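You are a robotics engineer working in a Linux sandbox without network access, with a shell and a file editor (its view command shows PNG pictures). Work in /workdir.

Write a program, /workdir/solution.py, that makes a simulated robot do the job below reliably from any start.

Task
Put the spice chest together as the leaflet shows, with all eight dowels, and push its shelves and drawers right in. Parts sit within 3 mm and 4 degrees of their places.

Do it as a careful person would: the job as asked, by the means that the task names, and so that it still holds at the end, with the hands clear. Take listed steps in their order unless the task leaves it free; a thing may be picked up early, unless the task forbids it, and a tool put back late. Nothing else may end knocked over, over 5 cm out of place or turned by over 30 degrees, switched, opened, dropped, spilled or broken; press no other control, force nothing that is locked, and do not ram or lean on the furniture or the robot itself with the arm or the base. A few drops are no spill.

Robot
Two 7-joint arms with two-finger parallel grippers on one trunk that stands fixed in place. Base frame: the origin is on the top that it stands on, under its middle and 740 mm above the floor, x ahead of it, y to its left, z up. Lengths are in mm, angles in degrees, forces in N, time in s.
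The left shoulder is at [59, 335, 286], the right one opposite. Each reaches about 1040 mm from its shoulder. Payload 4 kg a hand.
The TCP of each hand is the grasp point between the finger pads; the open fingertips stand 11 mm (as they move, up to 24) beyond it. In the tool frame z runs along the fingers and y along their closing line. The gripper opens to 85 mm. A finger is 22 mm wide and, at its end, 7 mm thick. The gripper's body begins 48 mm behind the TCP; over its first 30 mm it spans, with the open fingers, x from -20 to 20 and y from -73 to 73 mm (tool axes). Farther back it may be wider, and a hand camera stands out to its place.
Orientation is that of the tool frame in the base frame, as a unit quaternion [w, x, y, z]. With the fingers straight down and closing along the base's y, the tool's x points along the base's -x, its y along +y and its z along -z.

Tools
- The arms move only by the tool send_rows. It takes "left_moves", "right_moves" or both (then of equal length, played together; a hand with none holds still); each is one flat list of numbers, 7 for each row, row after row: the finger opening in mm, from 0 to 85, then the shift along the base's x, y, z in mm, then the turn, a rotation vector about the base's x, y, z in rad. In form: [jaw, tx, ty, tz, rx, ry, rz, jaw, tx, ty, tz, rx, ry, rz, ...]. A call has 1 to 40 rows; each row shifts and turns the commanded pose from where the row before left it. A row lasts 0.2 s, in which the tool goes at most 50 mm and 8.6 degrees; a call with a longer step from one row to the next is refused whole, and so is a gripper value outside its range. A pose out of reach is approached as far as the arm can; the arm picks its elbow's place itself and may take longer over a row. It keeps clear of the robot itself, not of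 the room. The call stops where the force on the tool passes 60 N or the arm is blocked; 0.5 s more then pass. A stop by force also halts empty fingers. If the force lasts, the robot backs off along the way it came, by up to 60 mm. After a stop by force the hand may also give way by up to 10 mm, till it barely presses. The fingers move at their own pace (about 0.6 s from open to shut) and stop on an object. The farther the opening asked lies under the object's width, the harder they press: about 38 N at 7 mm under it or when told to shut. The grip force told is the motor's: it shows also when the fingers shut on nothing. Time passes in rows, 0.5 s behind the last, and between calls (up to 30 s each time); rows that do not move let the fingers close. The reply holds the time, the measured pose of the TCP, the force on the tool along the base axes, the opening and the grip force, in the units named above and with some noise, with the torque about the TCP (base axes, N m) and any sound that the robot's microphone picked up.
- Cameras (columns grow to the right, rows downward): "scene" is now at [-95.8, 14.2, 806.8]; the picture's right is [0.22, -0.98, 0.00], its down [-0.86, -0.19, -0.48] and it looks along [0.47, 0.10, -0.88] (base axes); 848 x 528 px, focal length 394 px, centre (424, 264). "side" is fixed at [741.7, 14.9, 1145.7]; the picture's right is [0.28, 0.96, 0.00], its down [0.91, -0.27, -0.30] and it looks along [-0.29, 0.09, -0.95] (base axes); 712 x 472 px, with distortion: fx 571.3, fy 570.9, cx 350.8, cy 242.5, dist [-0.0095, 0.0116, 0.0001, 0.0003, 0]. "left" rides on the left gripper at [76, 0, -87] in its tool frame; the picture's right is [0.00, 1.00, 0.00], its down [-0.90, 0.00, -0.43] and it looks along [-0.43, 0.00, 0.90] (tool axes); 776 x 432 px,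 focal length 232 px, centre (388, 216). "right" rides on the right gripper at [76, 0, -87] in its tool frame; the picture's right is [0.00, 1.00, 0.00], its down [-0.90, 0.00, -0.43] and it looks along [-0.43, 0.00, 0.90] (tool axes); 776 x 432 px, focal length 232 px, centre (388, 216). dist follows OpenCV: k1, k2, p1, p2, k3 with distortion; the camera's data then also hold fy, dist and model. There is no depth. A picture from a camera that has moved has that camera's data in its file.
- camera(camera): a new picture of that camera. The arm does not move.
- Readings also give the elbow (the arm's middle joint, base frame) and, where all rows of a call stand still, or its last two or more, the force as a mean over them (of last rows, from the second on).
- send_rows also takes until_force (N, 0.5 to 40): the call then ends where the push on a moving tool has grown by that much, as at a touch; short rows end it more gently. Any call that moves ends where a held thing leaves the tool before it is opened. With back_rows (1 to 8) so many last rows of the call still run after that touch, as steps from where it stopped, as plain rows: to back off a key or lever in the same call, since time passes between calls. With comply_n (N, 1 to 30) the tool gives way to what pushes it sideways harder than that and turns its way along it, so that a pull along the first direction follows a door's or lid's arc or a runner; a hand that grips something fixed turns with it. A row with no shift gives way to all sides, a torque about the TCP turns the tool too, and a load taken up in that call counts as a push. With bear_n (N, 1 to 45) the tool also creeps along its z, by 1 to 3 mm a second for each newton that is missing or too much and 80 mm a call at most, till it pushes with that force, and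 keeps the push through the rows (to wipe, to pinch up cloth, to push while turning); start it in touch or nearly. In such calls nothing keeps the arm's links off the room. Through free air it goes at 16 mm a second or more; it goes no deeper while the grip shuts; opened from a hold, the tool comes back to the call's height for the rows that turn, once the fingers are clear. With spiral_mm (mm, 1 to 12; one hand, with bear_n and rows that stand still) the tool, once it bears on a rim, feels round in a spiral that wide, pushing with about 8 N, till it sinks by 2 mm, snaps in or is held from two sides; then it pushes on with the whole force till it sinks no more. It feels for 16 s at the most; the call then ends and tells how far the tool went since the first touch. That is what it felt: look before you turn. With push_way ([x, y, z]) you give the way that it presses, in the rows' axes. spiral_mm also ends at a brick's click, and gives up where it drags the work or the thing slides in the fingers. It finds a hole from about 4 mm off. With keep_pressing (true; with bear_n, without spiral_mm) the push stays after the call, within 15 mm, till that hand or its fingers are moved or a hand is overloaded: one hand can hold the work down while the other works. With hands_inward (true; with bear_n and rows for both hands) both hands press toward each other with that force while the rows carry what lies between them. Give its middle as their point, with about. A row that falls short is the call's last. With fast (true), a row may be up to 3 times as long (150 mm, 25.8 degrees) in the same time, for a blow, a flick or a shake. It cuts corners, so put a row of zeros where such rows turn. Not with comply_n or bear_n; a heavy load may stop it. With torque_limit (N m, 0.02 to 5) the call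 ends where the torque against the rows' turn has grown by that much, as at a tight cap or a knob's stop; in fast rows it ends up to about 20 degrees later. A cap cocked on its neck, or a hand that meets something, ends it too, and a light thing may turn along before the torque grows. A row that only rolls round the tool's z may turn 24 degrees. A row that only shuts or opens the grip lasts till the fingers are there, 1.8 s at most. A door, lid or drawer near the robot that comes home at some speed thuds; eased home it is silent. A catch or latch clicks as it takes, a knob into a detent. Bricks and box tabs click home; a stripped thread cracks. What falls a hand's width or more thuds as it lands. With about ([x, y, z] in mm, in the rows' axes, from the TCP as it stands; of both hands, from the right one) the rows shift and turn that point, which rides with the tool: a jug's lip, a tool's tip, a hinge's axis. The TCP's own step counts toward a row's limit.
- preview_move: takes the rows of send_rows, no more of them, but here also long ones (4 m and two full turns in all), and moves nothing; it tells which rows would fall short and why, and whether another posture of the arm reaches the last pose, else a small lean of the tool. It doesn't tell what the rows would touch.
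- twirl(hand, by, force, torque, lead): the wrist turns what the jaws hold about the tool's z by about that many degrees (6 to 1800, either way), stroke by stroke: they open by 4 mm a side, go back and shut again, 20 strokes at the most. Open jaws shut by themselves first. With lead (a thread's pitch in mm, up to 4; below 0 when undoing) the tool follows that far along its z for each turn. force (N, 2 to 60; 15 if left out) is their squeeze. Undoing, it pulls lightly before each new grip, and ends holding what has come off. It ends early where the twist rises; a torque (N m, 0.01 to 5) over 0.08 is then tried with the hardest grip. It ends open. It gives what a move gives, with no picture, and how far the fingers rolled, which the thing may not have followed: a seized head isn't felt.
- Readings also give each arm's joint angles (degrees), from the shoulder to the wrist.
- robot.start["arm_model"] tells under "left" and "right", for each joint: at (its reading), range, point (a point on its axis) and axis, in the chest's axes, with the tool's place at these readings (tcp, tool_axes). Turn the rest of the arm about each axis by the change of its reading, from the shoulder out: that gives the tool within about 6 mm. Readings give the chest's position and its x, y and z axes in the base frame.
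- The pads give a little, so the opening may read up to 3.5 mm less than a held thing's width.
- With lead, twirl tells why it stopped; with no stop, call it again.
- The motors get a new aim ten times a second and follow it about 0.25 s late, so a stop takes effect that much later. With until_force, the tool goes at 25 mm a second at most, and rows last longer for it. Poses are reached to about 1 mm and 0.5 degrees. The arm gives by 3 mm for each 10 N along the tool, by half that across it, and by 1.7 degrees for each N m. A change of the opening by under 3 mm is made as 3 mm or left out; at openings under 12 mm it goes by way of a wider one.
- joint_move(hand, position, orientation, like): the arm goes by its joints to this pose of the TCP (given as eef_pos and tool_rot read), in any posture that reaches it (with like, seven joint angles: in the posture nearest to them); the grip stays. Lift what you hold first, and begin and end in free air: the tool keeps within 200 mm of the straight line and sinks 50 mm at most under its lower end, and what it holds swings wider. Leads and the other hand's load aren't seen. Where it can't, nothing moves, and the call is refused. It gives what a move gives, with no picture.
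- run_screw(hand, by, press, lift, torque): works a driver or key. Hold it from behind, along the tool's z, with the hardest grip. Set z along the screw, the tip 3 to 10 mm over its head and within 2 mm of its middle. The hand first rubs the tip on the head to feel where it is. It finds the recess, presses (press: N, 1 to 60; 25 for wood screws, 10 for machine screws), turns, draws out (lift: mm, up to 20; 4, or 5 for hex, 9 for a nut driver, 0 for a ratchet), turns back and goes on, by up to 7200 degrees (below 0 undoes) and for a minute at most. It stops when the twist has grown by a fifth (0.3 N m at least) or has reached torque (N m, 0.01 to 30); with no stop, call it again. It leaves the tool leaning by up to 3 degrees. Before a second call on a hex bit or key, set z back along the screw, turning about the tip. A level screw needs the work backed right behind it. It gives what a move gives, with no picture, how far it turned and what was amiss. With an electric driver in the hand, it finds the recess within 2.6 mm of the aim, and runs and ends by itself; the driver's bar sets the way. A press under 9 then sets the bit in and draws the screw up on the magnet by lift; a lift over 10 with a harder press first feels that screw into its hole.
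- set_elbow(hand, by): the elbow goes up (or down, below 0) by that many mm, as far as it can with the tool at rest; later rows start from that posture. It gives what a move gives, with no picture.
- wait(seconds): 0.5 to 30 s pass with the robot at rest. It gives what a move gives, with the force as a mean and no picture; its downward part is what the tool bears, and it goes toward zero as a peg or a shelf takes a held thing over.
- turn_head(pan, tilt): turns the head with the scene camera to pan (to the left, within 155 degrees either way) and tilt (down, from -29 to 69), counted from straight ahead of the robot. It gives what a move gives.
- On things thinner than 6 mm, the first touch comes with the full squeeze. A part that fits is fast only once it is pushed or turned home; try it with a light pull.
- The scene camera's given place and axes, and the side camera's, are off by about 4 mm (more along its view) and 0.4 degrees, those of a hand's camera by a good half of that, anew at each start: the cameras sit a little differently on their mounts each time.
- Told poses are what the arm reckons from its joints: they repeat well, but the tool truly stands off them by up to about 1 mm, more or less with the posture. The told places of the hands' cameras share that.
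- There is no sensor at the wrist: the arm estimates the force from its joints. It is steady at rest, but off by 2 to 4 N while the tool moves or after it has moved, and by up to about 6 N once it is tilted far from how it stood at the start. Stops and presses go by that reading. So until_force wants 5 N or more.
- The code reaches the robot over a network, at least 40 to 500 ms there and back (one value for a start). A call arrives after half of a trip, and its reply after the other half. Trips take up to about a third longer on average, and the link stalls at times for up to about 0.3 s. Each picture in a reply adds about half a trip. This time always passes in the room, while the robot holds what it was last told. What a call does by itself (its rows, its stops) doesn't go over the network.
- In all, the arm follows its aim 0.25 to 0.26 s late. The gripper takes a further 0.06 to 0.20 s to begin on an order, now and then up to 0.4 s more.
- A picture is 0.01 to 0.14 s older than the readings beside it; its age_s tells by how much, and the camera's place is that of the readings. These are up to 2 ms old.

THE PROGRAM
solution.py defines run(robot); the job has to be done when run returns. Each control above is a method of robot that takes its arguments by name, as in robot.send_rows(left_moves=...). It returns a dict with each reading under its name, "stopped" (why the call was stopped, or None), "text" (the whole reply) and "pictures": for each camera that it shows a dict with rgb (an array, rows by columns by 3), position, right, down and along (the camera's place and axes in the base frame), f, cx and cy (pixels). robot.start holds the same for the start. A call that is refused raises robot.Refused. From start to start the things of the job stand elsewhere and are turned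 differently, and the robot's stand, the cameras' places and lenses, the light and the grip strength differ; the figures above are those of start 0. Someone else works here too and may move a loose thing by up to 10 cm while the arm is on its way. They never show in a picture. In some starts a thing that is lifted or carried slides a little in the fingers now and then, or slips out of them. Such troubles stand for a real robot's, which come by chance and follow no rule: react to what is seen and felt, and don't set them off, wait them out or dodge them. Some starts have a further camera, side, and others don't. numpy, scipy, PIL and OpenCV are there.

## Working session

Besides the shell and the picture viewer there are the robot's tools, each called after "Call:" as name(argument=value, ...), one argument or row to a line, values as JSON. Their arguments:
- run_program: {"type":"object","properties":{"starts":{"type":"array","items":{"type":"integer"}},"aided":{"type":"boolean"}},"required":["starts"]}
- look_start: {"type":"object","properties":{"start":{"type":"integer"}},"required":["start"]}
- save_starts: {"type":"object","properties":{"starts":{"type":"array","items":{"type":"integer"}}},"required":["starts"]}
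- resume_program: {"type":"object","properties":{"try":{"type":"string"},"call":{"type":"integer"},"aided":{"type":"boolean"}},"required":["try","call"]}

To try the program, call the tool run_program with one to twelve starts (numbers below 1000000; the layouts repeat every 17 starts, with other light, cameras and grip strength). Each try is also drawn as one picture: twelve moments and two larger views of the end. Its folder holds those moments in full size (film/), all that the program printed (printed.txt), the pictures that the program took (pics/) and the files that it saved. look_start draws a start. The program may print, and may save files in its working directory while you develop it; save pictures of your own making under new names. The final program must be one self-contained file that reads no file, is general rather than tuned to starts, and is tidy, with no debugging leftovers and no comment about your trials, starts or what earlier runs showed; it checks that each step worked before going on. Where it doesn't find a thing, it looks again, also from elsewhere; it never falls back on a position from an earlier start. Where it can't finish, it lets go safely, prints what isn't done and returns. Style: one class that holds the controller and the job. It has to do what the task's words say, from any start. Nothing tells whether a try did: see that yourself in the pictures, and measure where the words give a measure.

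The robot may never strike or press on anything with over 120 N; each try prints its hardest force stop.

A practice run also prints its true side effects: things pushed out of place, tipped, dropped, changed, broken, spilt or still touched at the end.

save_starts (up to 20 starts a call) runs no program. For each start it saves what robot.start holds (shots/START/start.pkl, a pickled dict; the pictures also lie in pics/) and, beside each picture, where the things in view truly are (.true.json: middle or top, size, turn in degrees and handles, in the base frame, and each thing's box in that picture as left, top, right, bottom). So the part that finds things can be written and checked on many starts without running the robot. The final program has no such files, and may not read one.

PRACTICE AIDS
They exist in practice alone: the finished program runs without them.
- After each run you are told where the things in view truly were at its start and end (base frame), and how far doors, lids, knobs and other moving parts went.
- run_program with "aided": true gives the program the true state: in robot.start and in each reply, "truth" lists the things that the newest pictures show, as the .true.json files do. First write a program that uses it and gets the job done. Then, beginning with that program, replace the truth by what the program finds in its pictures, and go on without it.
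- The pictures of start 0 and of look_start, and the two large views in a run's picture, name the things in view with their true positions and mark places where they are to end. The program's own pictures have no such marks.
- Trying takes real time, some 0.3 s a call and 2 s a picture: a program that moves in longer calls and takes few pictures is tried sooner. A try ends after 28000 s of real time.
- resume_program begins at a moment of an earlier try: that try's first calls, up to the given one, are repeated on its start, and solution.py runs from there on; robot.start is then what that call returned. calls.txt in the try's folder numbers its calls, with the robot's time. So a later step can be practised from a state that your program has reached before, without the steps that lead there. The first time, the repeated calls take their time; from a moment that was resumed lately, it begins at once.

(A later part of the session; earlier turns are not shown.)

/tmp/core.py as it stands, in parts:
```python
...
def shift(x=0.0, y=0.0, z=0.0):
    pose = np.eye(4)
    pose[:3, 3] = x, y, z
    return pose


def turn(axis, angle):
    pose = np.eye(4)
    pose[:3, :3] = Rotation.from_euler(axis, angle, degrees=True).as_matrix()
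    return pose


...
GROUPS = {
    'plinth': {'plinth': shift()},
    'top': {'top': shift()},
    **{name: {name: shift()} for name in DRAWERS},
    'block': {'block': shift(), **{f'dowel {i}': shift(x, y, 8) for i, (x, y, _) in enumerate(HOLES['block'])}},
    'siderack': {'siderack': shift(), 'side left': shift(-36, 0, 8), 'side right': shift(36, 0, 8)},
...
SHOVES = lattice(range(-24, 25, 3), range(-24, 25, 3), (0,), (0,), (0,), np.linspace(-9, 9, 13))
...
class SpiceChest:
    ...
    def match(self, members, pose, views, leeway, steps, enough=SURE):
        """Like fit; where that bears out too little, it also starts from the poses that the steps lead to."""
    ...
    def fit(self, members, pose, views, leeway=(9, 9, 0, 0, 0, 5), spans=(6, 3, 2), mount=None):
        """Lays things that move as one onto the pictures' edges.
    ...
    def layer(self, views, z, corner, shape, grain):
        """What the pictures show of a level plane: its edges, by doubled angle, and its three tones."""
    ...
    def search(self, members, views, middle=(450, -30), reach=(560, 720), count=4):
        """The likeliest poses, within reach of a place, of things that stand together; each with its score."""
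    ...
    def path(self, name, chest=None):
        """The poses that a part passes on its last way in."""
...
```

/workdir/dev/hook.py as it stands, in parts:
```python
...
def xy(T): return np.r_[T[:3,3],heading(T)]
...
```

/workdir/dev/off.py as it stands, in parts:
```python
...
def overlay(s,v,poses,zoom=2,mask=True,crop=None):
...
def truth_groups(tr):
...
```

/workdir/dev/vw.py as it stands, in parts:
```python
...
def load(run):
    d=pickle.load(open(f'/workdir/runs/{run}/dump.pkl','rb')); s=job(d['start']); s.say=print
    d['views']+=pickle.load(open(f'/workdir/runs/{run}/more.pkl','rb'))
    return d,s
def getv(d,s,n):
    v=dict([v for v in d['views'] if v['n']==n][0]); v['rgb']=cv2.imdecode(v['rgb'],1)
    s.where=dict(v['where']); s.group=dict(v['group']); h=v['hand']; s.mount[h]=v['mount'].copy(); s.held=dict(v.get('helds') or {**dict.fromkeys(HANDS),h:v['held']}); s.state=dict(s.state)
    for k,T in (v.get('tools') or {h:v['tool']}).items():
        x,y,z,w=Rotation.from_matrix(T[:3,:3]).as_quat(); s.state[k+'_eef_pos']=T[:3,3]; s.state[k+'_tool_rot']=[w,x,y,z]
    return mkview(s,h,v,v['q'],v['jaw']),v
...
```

```bash
cd /workdir; awk -F@ '$1>=688 && $1<=726' runs/040_start87/log.txt | cut -c1-200; echo; awk -F@ '$1>=498 && $1<=516' runs/040_start91/log.txt | cut -c1-200; echo; awk -F@ '$1<=50' runs/040_start89/log.txt | cut -c1-200
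```

```text
688@1027    pushed [-0.08  0.23  0.01  0.05  0.08  0.23] [ 1.9  1.8 -1.6]
691@1028    sight plinth right 0.76 326 [-0.38  0.63 -1.21 -0.61]
691@1028    register scene 0.88 495 [-1.08  0.68  1.12  0.    0.03  0.09]
691@1028    refine drawer green 1.00 25 [ 0.24 -4.25  0.11 -0.46  0.38 -0.14]
691@1028    out seen 4.3 felt -1.2
691@1028    truth [('plinth', [326, 178, 13], 67, 0, [0.0, 26.0]), ('drawer', [781, 291, 21], 123, 0, [0.0, 43.0]), ('drawer', [338, 173, 99], 66, 0, [78.0, 120.0]), ('drawer', [338, 173, 151], 66, 0,
691@1028 MARK the second drawer
692@1028 fetch drawer red 8.3
692@1028 aside drawer red [575. 300.] 150.0
692@1028 take drawer red left cost 3.2 6
695@1041    sight drawer red left 0.43 153 [21.85 -4.12  1.41 -0.76]
695@1041    refine drawer red 0.04 186 [-0.02 -0.5   0.38  0.01 -0.03 -0.04]
695@1041 MISHAP the drawer red is not where it was
695@1041 MARK mishap 695
703@1050    sight drawer red left 0.29 524 [24.32 -5.86  1.81 -0.53]
703@1050    seek ['drawer red'] [1.03 0.91 0.88 0.94]
703@1050 fetch drawer red 9.9
703@1050 aside drawer red [575. 300.] 150.0
703@1050 take drawer red left cost 5.0 6
705@1058    sight drawer red left 0.28 163 [14.25 -3.36  0.12 11.14]
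705@1058    refine drawer red 0.13 165 [-0.1  -0.26 -0.19  0.03  0.04 -0.04]
705@1058 MISHAP the drawer red is not where it was
705@1058 MARK mishap 705
713@1069    sight drawer red left 0.53 311 [12.74 -8.44 -0.66 10.6 ]
713@1069    seek ['drawer red'] [1.13 0.63 0.58 0.54]
713@1069 take drawer red left cost 8.5 6
715@1076    sight drawer red left 0.38 218 [-0.74  1.58  1.67  0.07]
715@1076    refine drawer red 0.44 218 [-0.15 -0.44  0.96  0.67 -0.11 -0.  ]
715@1076 MISHAP the drawer red is not where it was
715@1076 MARK mishap 715
723@1090    sight drawer red left 0.64 281 [-3.02  4.92 -0.45  0.1 ]
723@1090    seek ['drawer red'] [1.04 0.74 0.7  0.71]
723@1090 take drawer red left cost 8.6 6
725@1097    sight drawer red left 0.44 218 [-1.35  2.19  2.25 -0.26]
725@1097    refine drawer red 0.41 218 [-0.03 -0.73  0.93  0.85  0.03 -0.22]
725@1097 MISHAP the drawer red is not where it was
725@1097 MARK mishap 725

499@692    sight dowel 5 left 0.92 176 [ 0.17  0.01  0.34 -0.05]
499@692    refine dowel 5 0.95 19 [-0.17  0.15 -0.11 -0.1  -0.02  0.  ]
504@699 LOST joint_move stopped (left hand): the held thing left the tool; the commanded pose is now the measured one [('left', array([ 432., -112.,  160.])), ('right', array([ 369., -418.,  380.]))] 
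504@699 MISHAP the dowel 5 has slipped out of the fingers
504@699 MARK mishap 504
513@710    sight block right 0.75 460 [-0.14 -0.25  0.7   0.11]
513@710    refine dowel 5 0.21 58 [-0.28  1.69 -0.   -0.13 -0.12 -0.  ]
513@710    seek ['dowel 5'] [1.44 1.41 0.44 1.1 ]
513@710    seek ['dowel 5'] [1.04 1.31 0.36 0.36]
513@710    seek ['dowel 5'] [1.   1.22 0.86 1.13]
513@710    seek ['dowel 5'] [1.   0.94 0.62 0.72]
513@710    seek ['dowel 5'] [1.02 0.88 0.71 0.64]
513@710    seek ['dowel 5'] [0.87 0.85 1.1  1.03]

21@39    seek ['plinth'] [1.41 0.85 0.73 0.67]
21@39    seek ['top'] [1.55 0.87 0.9  0.85]
21@39    seek ['drawer red'] [1.61 1.11 0.99 0.86]
21@39    seek ['drawer yellow'] [1.47 0.94 0.91 0.91]
21@39    seek ['drawer green'] [1.36 0.86 0.9  0.82]
21@39    seek ['block'] [0.71 0.89 0.7  0.61]
22@39    seek ['block'] [0.7  0.68 0.85 0.63]
22@39 MISHAP the block was not found
22@39 MARK mishap 22
23@39    seek ['plinth'] [1.86 0.74 0.9  0.85]
23@39    review plinth 0.43 207 merit 1.86
23@39    seek ['top'] [1.1  1.24 0.9  0.97]
23@39    review top 0.54 212 merit 1.24
23@39    seek ['drawer yellow'] [1.82 1.41 1.17 1.13]
23@39    review drawer yellow 0.47 258 merit 1.82
44@92    seek ['plinth'] [1.41 0.85 0.71 0.75]
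44@92    seek ['top'] [1.53 0.86 0.88 0.85]
44@92    seek ['drawer red'] [1.44 1.04 0.98 0.86]
44@92    seek ['drawer yellow'] [1.45 0.93 0.94 0.92]
44@92    seek ['drawer green'] [1.35 0.87 0.87 0.79]
44@92    seek ['block'] [0.91 0.69 0.69 0.62]
44@92    seek ['siderack'] [1.42 0.8  0.74 0.71]
44@92    seek ['shelfrack'] [1.4  0.86 0.93 0.82]
44@92    seek ['stand'] [1.17 0.81 0.56 0.66]
46@124    register scene 0.64 2343 [ 0.52 -5.05  4.96 -0.29  0.25 -0.4 ]
46@124 MARK finding the parts
47@124    seek ['drawer yellow'] [1.83 1.39 1.15 1.15]
47@124    review drawer yellow 0.62 258 merit 1.83
47@124    seek ['shelfrack'] [1.78 1.2  1.12 1.18]
47@124    review shelfrack 0.60 327 merit 1.78
```

```bash
cd /workdir && python3 - <<'E'
import sys; sys.path.insert(0,'/workdir/dev')
from vw import *
d,s=load('040_start87')
V,v=getv(d,s,705); a=overlay(s,V,{'drawer red':s.where['drawer red']},2,True)
d,s=load('040_start91')
ns=[v['n'] for v in d['views'] if 504<v['n']<516 and v['hand']!='scene']; print(ns)
V,v=getv(d,s,ns[0]); b=overlay(s,V,{},2,False); print([(t['centre'],t['tilt']) for t in v['truth'] if 'fluted' in t['name']])
cv2.imwrite('/tmp/m.png',np.vstack([a,b]))
E
```

```text
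[509, 513]
[([410.0, 60.0, 28.0], 1), ([548.0, 34.0, 28.0], 1), ([411.0, 60.0, 170.0], 0), ([536.0, -27.0, 27.0], 0), ([399.0, -1.0, 169.0], 1), ([414.0, -123.0, 38.0], 0), ([362.0, -109.0, 26.0], 0)]
```

View /tmp/m.png

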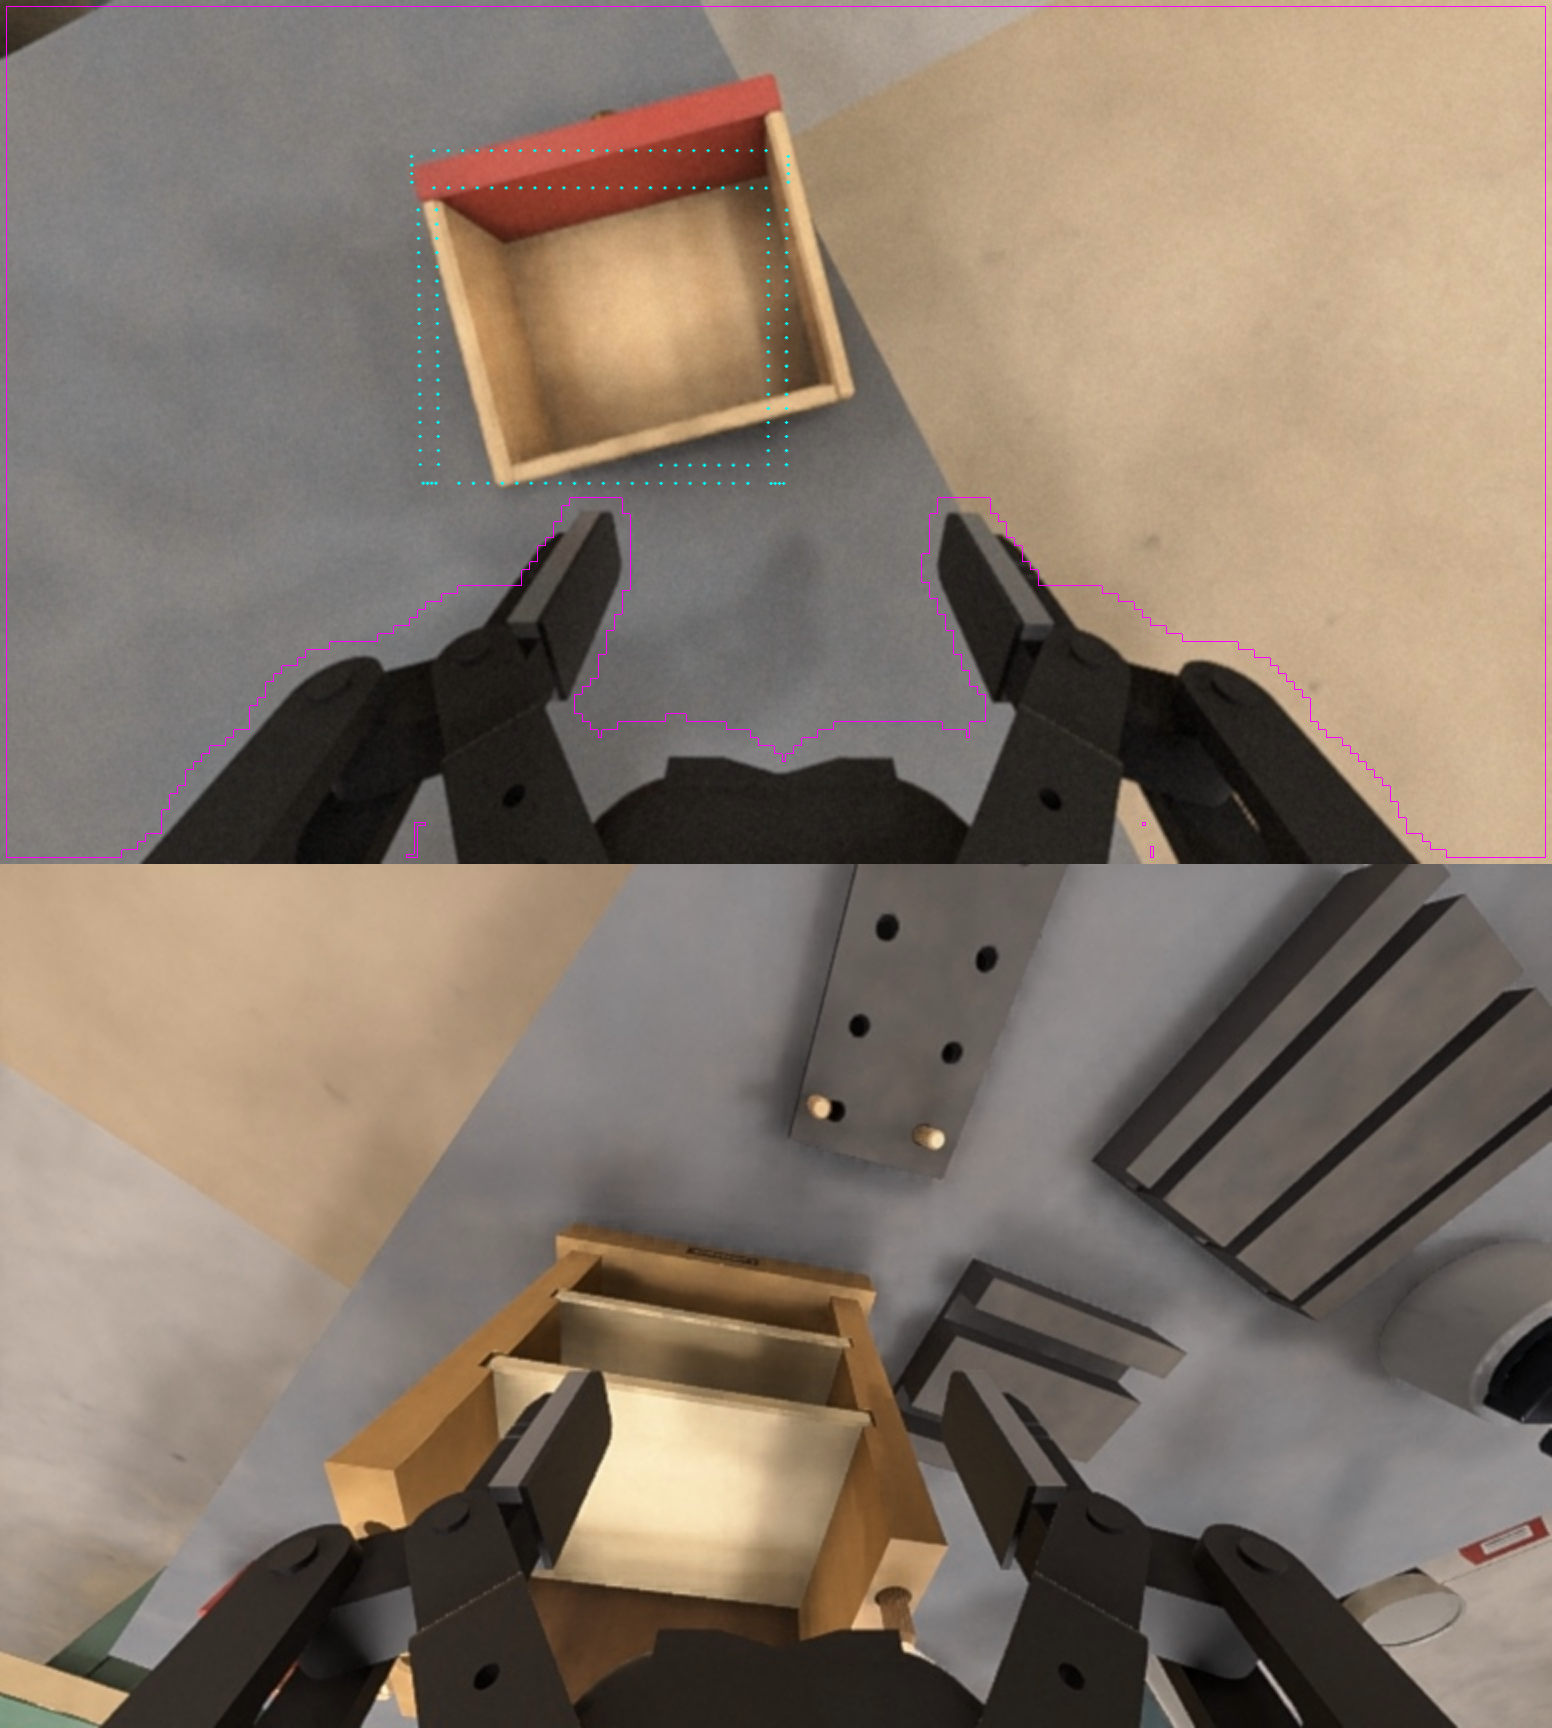

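```bash
cd /workdir && cat src/25_search.py src/20_see.py
```

```text
    def layer(self, views, z, corner, shape, grain):
        """What the pictures show of a level plane: its edges, by doubled angle, and its three tones."""
        xs, ys = np.meshgrid(*(corner[k] + grain * np.arange(2 * shape[k]) / 2 for k in (0, 1)), indexing='ij')
        points = np.dstack([xs, ys, np.full(xs.shape, z)])
        total, weights = np.zeros((*xs.shape, 5), np.float32), np.full(xs.shape, 0.05, np.float32)
        for view in views:
            pixels = self.project(view, points)
            rays = self.eye(view)[:3, 3] - points
            steep = np.maximum(rays[..., 2], 0) / np.linalg.norm(rays, axis=2)
            weight = cv2.erode(self.sample(view['clear'], pixels, cv2.INTER_NEAREST), np.ones((5, 5), np.uint8))
            weight = weight * steep ** 4 * (self.eye(view)[:3, 2] @ -rays.transpose(0, 2, 1) > 20)
            tones = cv2.GaussianBlur(self.sample(view['tones'], pixels), (0, 0), 0.8)
            gx, gy = (cv2.Sobel(tones, cv2.CV_32F, k, 1 - k) / 4 for k in (0, 1))
            xx, yy, xy = (gx * gx).sum(2), (gy * gy).sum(2), (gx * gy).sum(2)
            edge = np.dstack([xx - yy, 2 * xy]) / (xx + yy + 0.02)[..., None]
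            total += np.dstack([edge, tones - view['grey']]) * weight[..., None]
            weights += weight
        total /= weights[..., None]
        total[..., :2] = cv2.GaussianBlur(total[..., :2], (0, 0), 1.0)
        return total[::2, ::2]

    def pattern(self, members):
        """What marks things from above: level outlines, and spots whose tone differs from that beside them."""
        lines, spots = {}, {}

        def line(start, end):
            along = end - start
            points = np.linspace(start, end, int(np.linalg.norm(along) / 3) + 3)[1:-1]
            normal = np.full(len(points), np.degrees(np.arctan2(along[0], -along[1])))
            lines.setdefault(2 * round(points[:, 2].mean() / 2), []).append(np.c_[points[:, :2], normal])

        def spot(inner, outer, tone):
            spots.setdefault((2 * round(inner[:, 2].mean() / 2), tone), []).append((inner[:, :2], outer[:, :2]))

        def around(points, radius):
            return (points[:, None] + radius * lattice((-1, 1), (-1, 1), (0,))).reshape(-1, 3)

        kinds = {self.kind(name) for name in members}
        hidden = kinds - {'top'} if 'top' in kinds else {'shelf'} if 'plinth' in kinds else {'siderack', 'shelfrack'}
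        for name, place in members.items():
            kind = self.kind(name)
            box = np.reshape((-61, 61, -54, 54, 0, 42) if kind == 'drawer' else BOXES[kind][0], (3, 2))
            up = np.abs(place[2, :3]).argmax()
            i, j = (up + 1) % 3, (up + 2) % 3
            corners = np.full((5, 3), float(box[up, int(place[2, up] > 0)]))
            corners[:, i], corners[:, j] = box[i, [0, 1, 1, 0, 0]], box[j, [0, 0, 1, 1, 0]]
            corners = carry(place, corners)
            across = np.arange(-54, 55, 6)
            if kind in hidden:
                continue
            if kind == 'dowel' and up == 2:
                head = corners[:4].mean(0, keepdims=True) - (0, 0, 5)
                spot(head, around(head, 11), (0.45, 0.25, 0))
                continue
            if kind == 'stand':
                ends = np.arange(-200, 201, 10)
                line(*carry(place, [(-200, 0, 3), (200, 0, 3)]))
                spot(*(carry(place, lattice(ends, (y,), (10,))) for y in (20, -20)), (0.4, 0, 0))
                continue
            if kind == 'leaflet':
                line(*carry(place, [(-200, 0, 300), (200, 0, 300)]))
                for x in (-210, 210):
                    line(*carry(place, [(x, 0, 140), (x, 0, 160)]))
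                continue
            for start, end in itertools.pairwise(corners):
                line(start, end)
            sizes = np.diff(box)[[i, j], 0]
            if kind == 'drawer':
                front, inside = (carry(place, lattice(across, ys, (42,))) for ys in ((-48,), (-10, 10, 30)))
                spot(front, inside, (0, HUES[name][0], 0))
                spot(front, inside, (0, 0, HUES[name][1]))
            elif kind == 'shelf' and up != 2 or kind == 'dowel' or (sizes.min() > 100 and 'side' not in kinds - {kind}):
                rim = np.concatenate([np.linspace(start, end, 9)[1:-1] for start, end in itertools.pairwise(corners)])
                out = np.repeat(unit(corners[1:] + corners[:-1] - 2 * corners[:4].mean(0)), 7, 0)
                spot(rim - out * min(sizes.min() / 2, 10), rim + out * 9,
                     (0.45, 0, 0) if kind == 'shelf' else (0, 0.5, 0))
            if kind == 'top':
                for y in (16, 28):
                    line(*carry(place, [(-54, y, 50), (54, y, 50)]))
            if kind in HOLES and up == 2 and not kinds & {'dowel', 'back'} and (kind == 'side' or len(members) == 1):
                holes = carry(place, HOLES[kind])
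                beside = carry(place, np.r_[HOLES[kind] + (0, 11, 0), HOLES[kind] - (0, 11, 0)])
                spot(holes, beside, (-0.5 if kind == 'side' else -0.3, 0, 0))
        return ([(z, np.concatenate(each)) for z, each in lines.items()],
                [(z, *map(np.concatenate, zip(*each)), tone) for (z, tone), each in spots.items()])

    def search(self, members, views, middle=(450, -30), reach=(560, 720), count=4):
        """The likeliest poses, within reach of a place, of things that stand together; each with its score."""
        lines, spots = self.pattern(members)
        grain, margin = (8.0, 280) if 'stand' in members else (3.5, 115)
        shape = tuple(fft.next_fast_len(int(2 * (each + margin) / grain), True) for each in reach)
        corner = np.array(middle) - grain * np.array(shape) / 2
        spectra = {z: fft.rfft2(self.layer(views, z, corner, shape, grain), axes=(0, 1))
                   for z in {term[0] for term in lines + spots}}

        def stencil(points, values, yaw):
            cells = -(points @ turn('z', yaw)[:2, :2].T) / grain
            image, low = np.zeros(shape, np.float32), np.floor(cells).astype(int)
            for step in lattice((0, 1), (0, 1)).astype(int):
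                share = np.prod(1 - np.abs(cells - low - step), axis=1)
                np.add.at(image, tuple(((low + step) % shape).T), values * share / len(points))
            return fft.rfft2(image)

        best, yaws = np.full(shape, -1.0), np.zeros(shape)
        for yaw in range(0, 360, 5):
            terms = []
            for z, line in lines:
                doubled = np.radians(2 * (line[:, 2] + yaw))
                terms.append(1.5 * sum(spectra[z][..., k] * stencil(line[:, :2], wave(doubled), yaw)
                                       for k, wave in enumerate((np.cos, np.sin))))
            for z, inner, outer, tone in spots:
                terms.append(spectra[z][..., 2:] @ np.float32(np.divide(tone, np.dot(tone, tone)))
                             * (stencil(inner, 1, yaw) - stencil(outer, 1, yaw)))
            score = np.mean([np.clip(fft.irfft2(term, shape), -0.5, 1) for term in terms], 0)
            yaws[score > best] = yaw
            best = np.maximum(best, score)
        places = corner + grain * np.dstack(np.meshgrid(*map(np.arange, shape), indexing='ij'))
        best[(np.abs(places - middle) > reach).any(2)] = -1
        found = []
        for _ in range(count):
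            cell = np.unravel_index(best.argmax(), shape)
            found.append((shift(*places[cell]) @ turn('z', yaws[cell]), best[cell]))
            best[np.linalg.norm(places - places[cell], axis=2) < 25] = -1
        return found

    # ------------------------------------------------------------------ seeing

    @staticmethod
    def kind(name):
        return name.split()[0]

    @staticmethod
    def outline(kind):
        """Points on the edges of a kind of thing: place, direction, both faces' normals, weight, round or not."""
        samples = []

        def ring(centre, radius, count, weight, wall):
            for angle in np.linspace(0, 2 * np.pi, count, endpoint=False):
                out = np.array([np.cos(angle), np.sin(angle), 0])
                samples.append([*(centre + radius * out), -out[1], out[0], 0, 0, 0, 1,
                                *(out if wall else (0, 0, 1)), weight, wall])

        if kind == 'dowel':
            ring(np.array([0, 0, 34.4]), 3.8, 16, 1, True)
            samples += [[x, y, 35 - z, a, b, c, 0, 0, -1, *rest] for x, y, z, a, b, c, _, _, _, *rest in samples]
            for angle, z in lattice(np.arange(0, 360, 20), (5, 10, 14, 18, 22, 26, 30)):
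                faces = [turn('z', angle + half)[:3, 0] for half in (-10, 10)]
                samples.append([*carry(turn('z', angle), (4, 0, z)), 0, 0, 1, *faces[0], *faces[1], 1, True])
            return np.array(samples, float)
        boxes = np.reshape(BOXES[kind], (-1, 3, 2))[:4]
        for number, box in enumerate(boxes):
            crest = kind == 'top' and number == 1
            for axis, first, second in itertools.product(range(3), (0, 1), (0, 1)):
                i, j = (axis + 1) % 3, (axis + 2) % 3
                length = box[axis, 1] - box[axis, 0]
                count = int(np.clip(length / 5, 4, 24))
                for share in (np.arange(count) + 0.5) / count * 0.92 + 0.04:
                    point = np.empty(3)
                    point[[axis, i, j]] = box[axis, 0] + share * length, box[i, first], box[j, second]
                    if crest:
                        point[2] = 18 + (point[2] - 18) * (1 - 14 / 36 * (point[0] / 70) ** 2)
                    normals = np.eye(3)[[i, j]] * [[2 * first - 1], [2 * second - 1]]
                    probes = point + 0.8 * np.array([normals[0] - normals[1], normals[1] - normals[0]])
                    buried = ((probes[:, None] > boxes[..., 0]) & (probes[:, None] < boxes[..., 1])).all(2)
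                    if kind == 'shelf' and axis != 2:
                        samples += [[*point - BEVEL * other, *np.eye(3)[axis], *face, *unit(face + other), 1, True]
                                    for face, other in (normals, normals[::-1])]
                    elif not np.delete(buried, number, 1).any():
                        samples.append([*point, *np.eye(3)[axis], *normals.ravel(), 1, False])
        for hole in HOLES.get(kind, ()):
            ring(hole - (0, 0, 0.7), 4.3 if kind == 'block' else 3.9, 12, 2, False)
        return np.array(samples, float)

    def solids(self, names, poses=None):
        """The boxes of these things, each as the pose of its middle and its half sizes."""
        found = []
        for name in names:
            for box in np.reshape(BOXES[self.kind(name)], (-1, 3, 2)):
                pose = (poses or self.where)[name] @ shift(*box.mean(1))
                found.append((pose, np.diff(box)[:, 0] / 2))
        return found

    def corners(self, names):
        return [carry(pose, lattice((-1, 1), (-1, 1), (-1, 1)) * half) for pose, half in self.solids(names)]

    def view(self, source, picture):
        """A picture with its camera's pose and a mask of what the robot does not hide."""
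        camera = shift(*picture['position'])
        camera[:3, :3] = Rotation.from_matrix(
            np.transpose([picture[key] for key in ('right', 'down', 'along')])).as_matrix()
        rgb = picture['rgb'].astype(np.float32)
        height, width = rgb.shape[:2]
        rows, columns = np.mgrid[2:height:4, 2:width:4]
        rays = unit(np.dstack([columns - picture['cx'], rows - picture['cy'], np.full(rows.shape, picture['f'])]))
        balls = np.concatenate([self.body(each) for each in HANDS])
        centres = carry(inverse(camera), balls[:, :3])
        distance = np.linalg.norm(centres, axis=1)
        apart = distance > balls[:, 3] + 30
        limit = np.sqrt(distance[apart] ** 2 - (balls[apart, 3] + 1.5) ** 2)
        hidden = (rays @ centres[apart].T > limit).any(2)
        clear = cv2.resize((~hidden).astype(np.uint8), (width, height), interpolation=cv2.INTER_NEAREST)
        clear = cv2.erode(clear, np.ones((7, 7), np.uint8), borderType=cv2.BORDER_CONSTANT, borderValue=0)
        tones = np.log(rgb + 10) @ np.float32([[1 / 3, 1, -0.5], [1 / 3, 0, 1], [1 / 3, -1, -0.5]])
        plain = tones[:height // 2:4, ::4].reshape(-1, 3)
        plain = plain[(plain[:, 0] > 4) & (np.abs(plain[:, 2]) < 0.12)]
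        grey = np.median(plain[plain[:, 1] <= np.percentile(plain[:, 1], 15)], 0) if len(plain) else (4.7, 0, 0)
        return dict(source=source, camera=camera, f=picture['f'], centre=np.array([picture['cx'], picture['cy']]),
                    rgb=cv2.GaussianBlur(rgb, (0, 0), 0.5), tones=cv2.GaussianBlur(tones, (0, 0), 0.8),
                    grey=grey, clear=clear)

    def snap(self, source):
        return self.view(source, self.robot.camera(camera=source)['pictures'][source])

    def eye(self, view, mount=None):
        return view['camera'] @ nudge(self.mount[view['source']] if mount is None else mount)

    def project(self, view, points, mount=None):
        seen = carry(inverse(self.eye(view, mount)), points)
        return view['centre'] + view['f'] * seen[..., :2] / np.maximum(seen[..., 2:], 1)

    @staticmethod
    def sample(image, pixels, method=cv2.INTER_LINEAR):
        at = np.clip(pixels - 0.5, -9, 4000).astype(np.float32).reshape(len(pixels), -1, 2)
        values = cv2.remap(image, at[..., 0], at[..., 1], method)
        return values.reshape(pixels.shape[:-1] + image.shape[2:])

    def tone(self, view, points):
        """The brightness and the two hues that a picture shows at these points, against the table's."""
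        return np.median(self.sample(view['tones'], self.project(view, points)), 0) - view['grey']

    def in_sight(self, view, points, solids):
        """Which points lie in the picture, with neither the robot nor a box before them."""
        seen = self.sample(view['clear'], self.project(view, points), cv2.INTER_NEAREST) > 0
        eye = self.eye(view)[:3, 3]
        for pose, half in solids:
            origin = carry(inverse(pose), eye)
            rays = (points - eye) @ pose[:3, :3]
            rays = np.where(np.abs(rays) < 1e-6, 1e-6, rays)
            ends = (np.array([0.4 - half, half - 0.4])[:, None] - origin) / rays
            enter, leave = ends.min(0).max(1), ends.max(0).min(1)
            seen &= ~((enter < leave) & (enter > 0) & (enter < 1 - 2 / np.linalg.norm(rays, axis=1)))
        return seen

    def edges(self, view, samples, solids, span):
        """Finds the picture's edge beside each visible sample, within span pixels."""
        points, eye = samples[:, :3], self.eye(view)[:3, 3]
        sight = unit(eye - points)
        facing = np.sort([(samples[:, 6:9] * sight).sum(1), (samples[:, 9:12] * sight).sum(1)], 0)
        usable = np.where(samples[:, 13] > 0, (facing[0] < 0) & (facing[1] > 0),
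                          (facing[1] > 0.08) & ((facing[0] < 0) | (facing[0] > 0.08)))
        index = np.flatnonzero(usable)
        if len(index):
            index = index[self.in_sight(view, points[index], solids)]
        if not len(index):
            return None
        pixels = self.project(view, points[index])
        across = unit(self.project(view, points[index] + samples[index, 3:6] * 0.1) - pixels)[:, ::-1] * (1, -1)
        steps = np.arange(-span - 1, span + 1.01, 0.25)
        profile = self.sample(view['rgb'], pixels[:, None] + across[:, None] * steps[:, None], cv2.INTER_CUBIC)
        slope = profile[:, 6:] - profile[:, :-6]
        strength, steps = np.linalg.norm(slope, axis=2), steps[3:-3]
        peaks = (strength[:, 1:-1] >= strength[:, :-2]) & (strength[:, 1:-1] > strength[:, 2:])
        best = 1 + (np.sqrt(strength[:, 1:-1]) * peaks * np.exp(-0.7 * (steps[1:-1] / span) ** 2)).argmax(1)
        row = np.arange(len(best))
        before, peak, after = (strength[row, best + k] for k in (-1, 0, 1))
        offset = steps[best] + 0.125 * np.clip((before - after) / np.minimum(before - 2 * peak + after, -1e-6), -1, 1)
        contrast = peak / (profile[row, best + 3].mean(1) + 40) * peaks[row, best - 1]
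        return dict(index=index, pixels=pixels + across * offset[:, None], across=across,
                    sign=np.sign(slope[row, best].sum(1)), trust=np.clip((contrast - 0.05) / 0.15, 0, 1))

    @staticmethod
    def moved(samples, pose):
        axes = (samples[:, 3:12].reshape(-1, 3) @ pose[:3, :3].T).reshape(-1, 9)
        return np.c_[carry(pose, samples[:, :3]), axes, samples[:, 12:]]

    def model(self, members):
        """The edge samples of things with these poses, without the holes that dowels fill."""
        local = np.concatenate([self.moved(self.outlines[self.kind(name)], place) for name, place in members.items()])
        for name, place in members.items():
            if self.kind(name) == 'dowel':
                apart = np.linalg.norm(local[:, :3] - carry(place, (0, 0, 19)), axis=1)
                local = local[(local[:, 12] < 2) | (apart > 12)]
        return local

    def trace(self, members, local, pose, views, span):
        """For each picture that shows some of these things' edges, what it shows beside them."""
        solids = self.solids([name for name in self.where if name not in members])
        solids += self.solids([name for name in members if self.kind(name) != 'dowel'],
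                              {name: pose @ place for name, place in members.items()})
        return [(view, seen) for view in views if (seen := self.edges(view, self.moved(local, pose), solids, span))]

    def guesses(self, members, pose, views, steps, count=3):
        """Of the poses that these steps lead to, a few whose edges lie near edges in the pictures."""
        local = self.model(members)
        poses = np.tile(np.eye(4), (len(steps), 1, 1))
        poses[:, :3, :3], poses[:, :3, 3] = Rotation.from_rotvec(steps[:, 3:], degrees=True).as_matrix(), steps[:, :3]
        score, found = np.zeros(len(steps)), []
        for view, seen in self.trace(members, local, pose, views, 2):
            points = self.spread(pose @ poses, local[seen['index'], :3])
            scale = view['f'] / np.linalg.norm(points[0] - self.eye(view)[:3, 3], axis=1, keepdims=True)
            pixels, aside = self.project(view, points), seen['across'] * np.maximum(1.5 * scale, 1)
            first, second = (self.sample(view['rgb'], pixels + way * aside) for way in (1, -1))
            contrast = np.linalg.norm(first - second, axis=2) / ((first + second).mean(2) / 2 + 40)
            score += np.clip(contrast / 0.3, 0, 1).sum(1)
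        score *= 1 - 0.003 * np.linalg.norm(steps, axis=1)
        for _ in range(count):
            found.append(pose @ poses[score.argmax()])
            score[np.abs(steps - steps[score.argmax()]).max(1) < 4] = -1
        return found

    def match(self, members, pose, views, leeway, steps, enough=SURE):
        """Like fit; where that bears out too little, it also starts from the poses that the steps lead to."""
        best = first = self.fit(members, pose, views, leeway)
        if 0 < first[2] and first[1] < enough:
            for guess in self.guesses(members, pose, views, steps):
                other = self.fit(members, guess, views, leeway, (4, 3, 2))
                if other[1] > max(best[1], first[1] + 0.08) and other[2] > 0.6 * first[2]:
                    best = other
        return best

    def fit(self, members, pose, views, leeway=(9, 9, 0, 0, 0, 5), spans=(6, 3, 2), mount=None):
        """Lays things that move as one onto the pictures' edges.

        members gives their poses in a common frame and pose the guess for that frame, which may be off by
        leeway along and about its own axes. With mount, the camera's seat is fitted too, within that leeway.
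        Returns the pose, the share of its edges that the pictures bear out, and how many were in sight.
        """
        local, source = self.model(members), views[0]['source']
        seat = self.mount[source].copy()
        prior = np.r_[leeway, np.zeros(6) if mount is None else mount, 0.3]
        free, values = np.flatnonzero(prior), np.zeros(13)

        def misses(values):
            points = carry(pose @ nudge(values), local[:, :3])
            seats = None if mount is None else seat + values[6:12]
            return np.concatenate([
                ((self.project(view, points[seen['index']], seats) - seen['pixels']) * seen['across']).sum(1)
                - values[12] * seen['sign'] for view, seen in found])

        for span in spans:
            found = self.trace(members, local, pose @ nudge(values), views, span)
            if not found:
                return pose, 0.0, 0
            weight = np.concatenate([local[seen['index'], 12] for _, seen in found])
            trust = np.concatenate([seen['trust'] for _, seen in found])
            miss = misses(values)
            slopes = np.transpose([(misses(values + 0.02 * np.eye(13)[k]) - miss) / 0.02 for k in free])
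            step = np.zeros(len(free))
            for scale in np.geomspace(span / 2, span / 6, 5):
                heed = weight * trust / (1 + ((miss + slopes @ step) / scale) ** 2) ** 2 / (span / 3) ** 2
                normal = slopes.T @ (slopes * heed[:, None]) + np.diag(prior[free] ** -2.0)
                step = -np.linalg.solve(normal, slopes.T @ (heed * miss) + values[free] / prior[free] ** 2)
            values[free] += step
            if mount is not None:
                self.mount[source] = seat + values[6:12]
        agree = np.minimum(2 * trust, 1) * (np.abs(miss + slopes @ step) < 0.9)
        return pose @ nudge(values), float(agree @ weight / weight.sum()), len(weight)
```

```bash
cd /workdir && cat > /tmp/a3.py <<'E'
import sys; sys.path.insert(0,'/workdir/dev')
from vw import *
d,s=load('040_start87')
true=shift(847,311)@turn('z',122)@shift(0,9,0); print('true',xy(true))
ims=[]
for a,b in ((697,703),(707,713),(717,723)):
    ns=[v['n'] for v in d['views'] if a<=v['n']<=b][::-1]; V=[getv(d,s,n)[0] for n in ns]; print(ns,[v['source'] for v in V],[v['grey'] for v in V])
    m={'drawer red':shift()}
    for p,sc in s.search(m,V,s.where['drawer red'][:2,3],(170,170)):
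        f=s.fit(m,p,V); g=s.match(m,p,V,(9,9,0,0,0,5),SHOVES); print(xy(p),'%.2f'%sc,xy(f[0]),f[1:],xy(g[0]),g[1:])
    f=s.fit(m,true,V); print('T',xy(f[0]),f[1:],[s.fit(m,true,[v])[1:] for v in V])
    L=s.layer(V,42,np.array([700,160]),(86,86),3.5)
    ims.append(np.hstack([cv2.resize(np.clip(x*250+o,0,255).astype(np.uint8),(300,300)) for x,o in ((np.hypot(L[...,0],L[...,1]),0),(L[...,3],50),(L[...,4],128))]))
    if a==697: cv2.imwrite('/tmp/m2.png',np.vstack([cv2.resize(overlay(s,v,{'drawer red':true},1),(776,432)) for v in V]))
cv2.imwrite('/tmp/m.png',np.hstack([cv2.resize(cv2.imread('/tmp/m2.png'),(540,900)),cv2.cvtColor(np.vstack(ims),8)]))
E
python3 /tmp/a3.py
```

```text
true [839.37 306.23   0.   122.  ]
[703, 700, 697] ['left', 'left', 'scene'] [array([ 4.86,  0.01, -0.  ], dtype=float32), array([ 4.95,  0.01, -0.  ], dtype=float32), array([4.94, 0.01, 0.01], dtype=float32)]
[824.77 312.75   0.   110.  ] 0.76 [826.87 311.78   0.   110.05] (0.29624883815431624, 382) [839.88 306.76   0.   122.35] (0.8073328295853776, 355)
[817.77 337.25   0.   110.  ] 0.69 [818.45 335.82   0.   110.55] (0.14146238869979752, 364) [833.4  316.98   0.   122.26] (0.5008687669782, 407)
[912.27 372.25   0.   -60.  ] 0.64 [913.6  369.47   0.   -57.82] (0.31080787733714615, 225) [921.18 357.22   0.   -57.95] (0.43536631846849205, 191)
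[915.77 344.25   0.   -70.  ] 0.63 [916.36 343.54   0.   -69.56] (0.2741960367145901, 197) [921.23 357.2    0.   -57.95] (0.45006853023163623, 191)
T [839.86 306.78   0.   122.32] (0.7926777794294185, 354) [(0.772979736328125, 104), (0.8290598290598291, 117), (0.6593574869238641, 121)]
[713, 710, 707] ['left', 'left', 'scene'] [array([ 4.95,  0.01, -0.  ], dtype=float32), array([ 5.02,  0.01, -0.  ], dtype=float32), array([4.94, 0.01, 0.01], dtype=float32)]
[ 843.15  309.7     0.   -155.  ] 0.48 [ 842.62  310.81    0.   -152.66] (0.4431579953090089, 305) [ 841.52  316.44    0.   -147.87] (0.6541253490607134, 287)
[ 818.65  302.7     0.   -160.  ] 0.40 [ 827.15  307.39    0.   -157.34] (0.2730530715923299, 171) [ 833.45  311.61    0.   -147.79] (0.5868739790259588, 257)
[ 867.65  316.7     0.   -170.  ] 0.40 [ 869.59  317.74    0.   -168.55] (0.2160746585125628, 206) [ 843.2   314.85    0.   -159.6 ] (0.31736484579520213, 210)
[815.15 404.2    0.    10.  ] 0.40 [814.37 404.93   0.    12.05] (0.14491640775622955, 402) [814.37 404.93   0.    12.05] (0.14491640775622955, 402)
T [839.81 307.18   0.   122.1 ] (0.8043880667834998, 313) [(0.9165739950011759, 85), (0.8989208384796425, 81), (0.6957407580579028, 136)]
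[723, 720, 717] ['left', 'left', 'scene'] [array([ 4.91,  0.01, -0.  ], dtype=float32), array([ 4.98,  0.01, -0.  ], dtype=float32), array([4.94, 0.01, 0.01], dtype=float32)]
[ 844.91  311.4     0.   -150.  ] 0.53 [ 845.29  310.89    0.   -148.01] (0.5266005783703896, 295) [ 842.08  316.03    0.   -147.79] (0.6391822965056074, 282)
[ 869.41  325.4     0.   -150.  ] 0.44 [ 871.99  324.82    0.   -150.2 ] (0.2710312992641319, 267) [ 849.49  309.87    0.   -152.2 ] (0.4318996274105783, 265)
[ 820.41  300.9     0.   -155.  ] 0.42 [ 827.5   303.12    0.   -154.84] (0.2537973283115761, 279) [ 834.69  327.87    0.   -147.98] (0.47708509311908626, 322)
[ 890.41  339.4     0.   -150.  ] 0.41 [ 889.04  332.72    0.   -152.95] (0.3113864659066181, 249) [ 889.04  332.72    0.   -152.95] (0.3113864659066181, 249)
T [839.87 307.43   0.   122.25] (0.7770492420173608, 312) [(0.9285714285714286, 42), (0.9821428571428571, 56), (0.7789430682245455, 219)]
```

View /tmp/m.png

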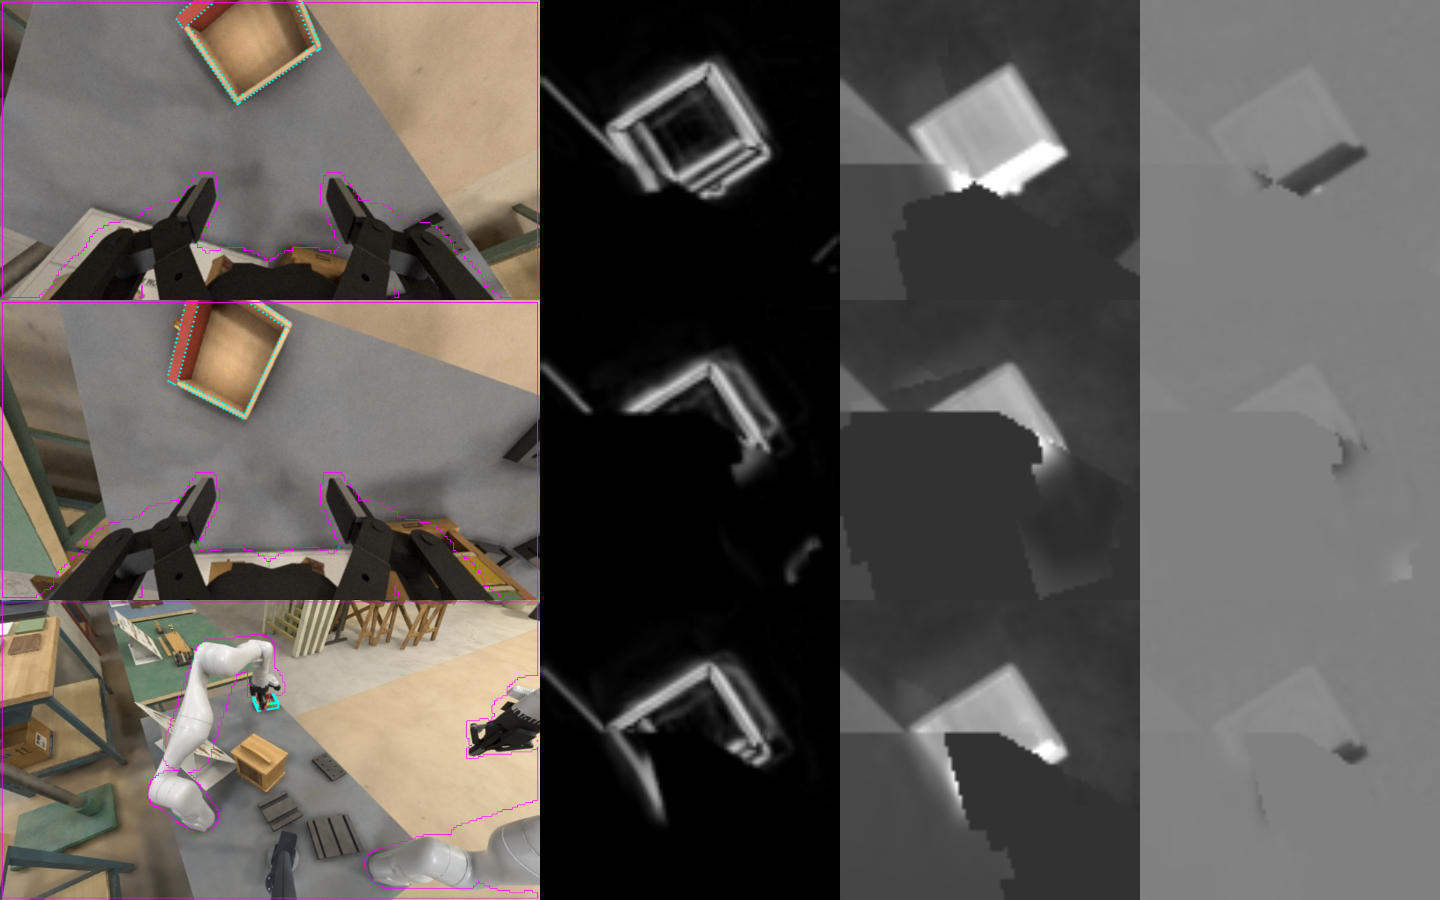

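```bash
cd /workdir && grep -h "seek \['block'\]" runs/03[35]*/log.txt runs/040*/log.txt | awk -F@ '$1<46' | cut -c1-70 | awk '{print $4}' | tr -d '[' | sort -n | tr '\n' ' '; for g in plinth top 'drawer red' 'drawer yellow' 'drawer green' siderack shelfrack stand; do echo; echo -n "$g: "; grep -h "seek \['$g'\]" runs/03[35]*/log.txt runs/040*/log.txt | awk -F@ '$1<23' | sed 's/.*\] \[//; s/\]//' | awk '{m=$2; if($3>m)m=$3; if($4>m)m=$4; print $1"/"m}' | sort -n | head -8| tr '\n' ' '; done; cat > /tmp/a4.py <<'E'
import sys; sys.path.insert(0,'/workdir/dev')
from vw import *
d,s=load('040_start89')
ns=[v['n'] for v in d['views'] if v['n']<=21]; V=[getv(d,s,n)[0] for n in ns]
true=truth_groups(d['start']['truth'])['block']; m=GROUPS['block']; print(xy(true))
for p,sc in s.search(m,V):
    f=s.fit(m,p,V); print(xy(p),'%.2f'%sc,xy(f[0]),f[1:])
f=s.fit(m,true,V); print('T',xy(f[0]),f[1:],[s.fit(m,true,[v])[1:] for v in V])
ims=[cv2.resize(overlay(s,v,{n:true@p for n,p in m.items()},4,False,40),(400,400)) for v in V if s.fit(m,true,[v])[2]>50]
cv2.imwrite('/tmp/m.png',np.hstack(ims[:4]))
E
echo; python3 /tmp/a4.py
```

```text
0.7 0.71 0.91 0.95 1.06 1.07 1.08 1.1 1.12 1.13 1.15 1.16 1.18 1.19 1.19 1.22 1.23 1.24 1.25 1.26 1.27 1.28 1.28 1.32 1.34 1.34 1.35 1.35 1.38 1.43 1.47 1.47 1.5 1.59 1.6 
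plinth: 1.35/0.82 1.4/0.8 1.4/0.89 1.41/0.85 1.42/0.85 1.44/0.9 1.47/0.95 1.47/0.97 
top: 1.26/0.91 1.41/0.97 1.44/0.97 1.45/0.87 1.47/0.89 1.48/0.93 1.49/0.92 1.49/0.96 
drawer red: 1.17/0.91 1.24/0.87 1.25/1.03 1.32/1.05 1.37/1.12 1.38/1.03 1.41/0.86 1.41/1.02 
drawer yellow: 1.33/0.97 1.4/0.93 1.4/0.93 1.41/1.09 1.42/1.11 1.45/0.94 1.47/0.94 1.47/0.94 
drawer green: 1.3/0.88 1.36/0.9 1.37/0.96 1.38/0.95 1.4/0.92 1.41/1.04 1.43/0.93 1.46/0.86 
siderack: 1.38/0.81 1.39/0.83 1.4/0.84 1.41/0.87 1.41/1.01 1.42/0.83 1.46/0.84 1.46/0.94 
shelfrack: 1.22/0.96 1.36/1.01 1.41/1.07 1.43/0.98 1.43/1.01 1.44/0.96 1.44/0.98 1.44/1.05 
stand: 1.04/0.78 1.04/0.82 1.07/0.75 1.08/0.75 1.08/0.77 1.08/0.77 1.09/0.78 1.09/0.81 
[ 371.   -128.62    0.     54.  ]
[695.  372.5   0.   50. ] 0.41 [692.58 374.47   0.    49.2 ] (0.2725828929472458, 1235)
[ 373.  -131.5    0.    55. ] 0.39 [ 376.29 -131.06    0.     54.52] (0.5005934065704959, 1792)
[677.5 351.5   0.   50. ] 0.39 [675.47 353.89   0.    49.91] (0.2914623914630525, 1317)
[527. 250.   0.  40.] 0.38 [526.97 251.66   0.    39.41] (0.26677830188228996, 1994)
T [ 370.39 -128.54    0.     54.11] (0.44615904516191157, 1793) [(0.0, 0), (0.9061416856068523, 219), (0.919840272552392, 256), (0.9444444444444444, 198), (0.9274967320095813, 289), (0.9431408101862128, 44), (0.8666549032069233, 292), (0.5289780846174388, 187), (0.9140427023881957, 273)]
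```

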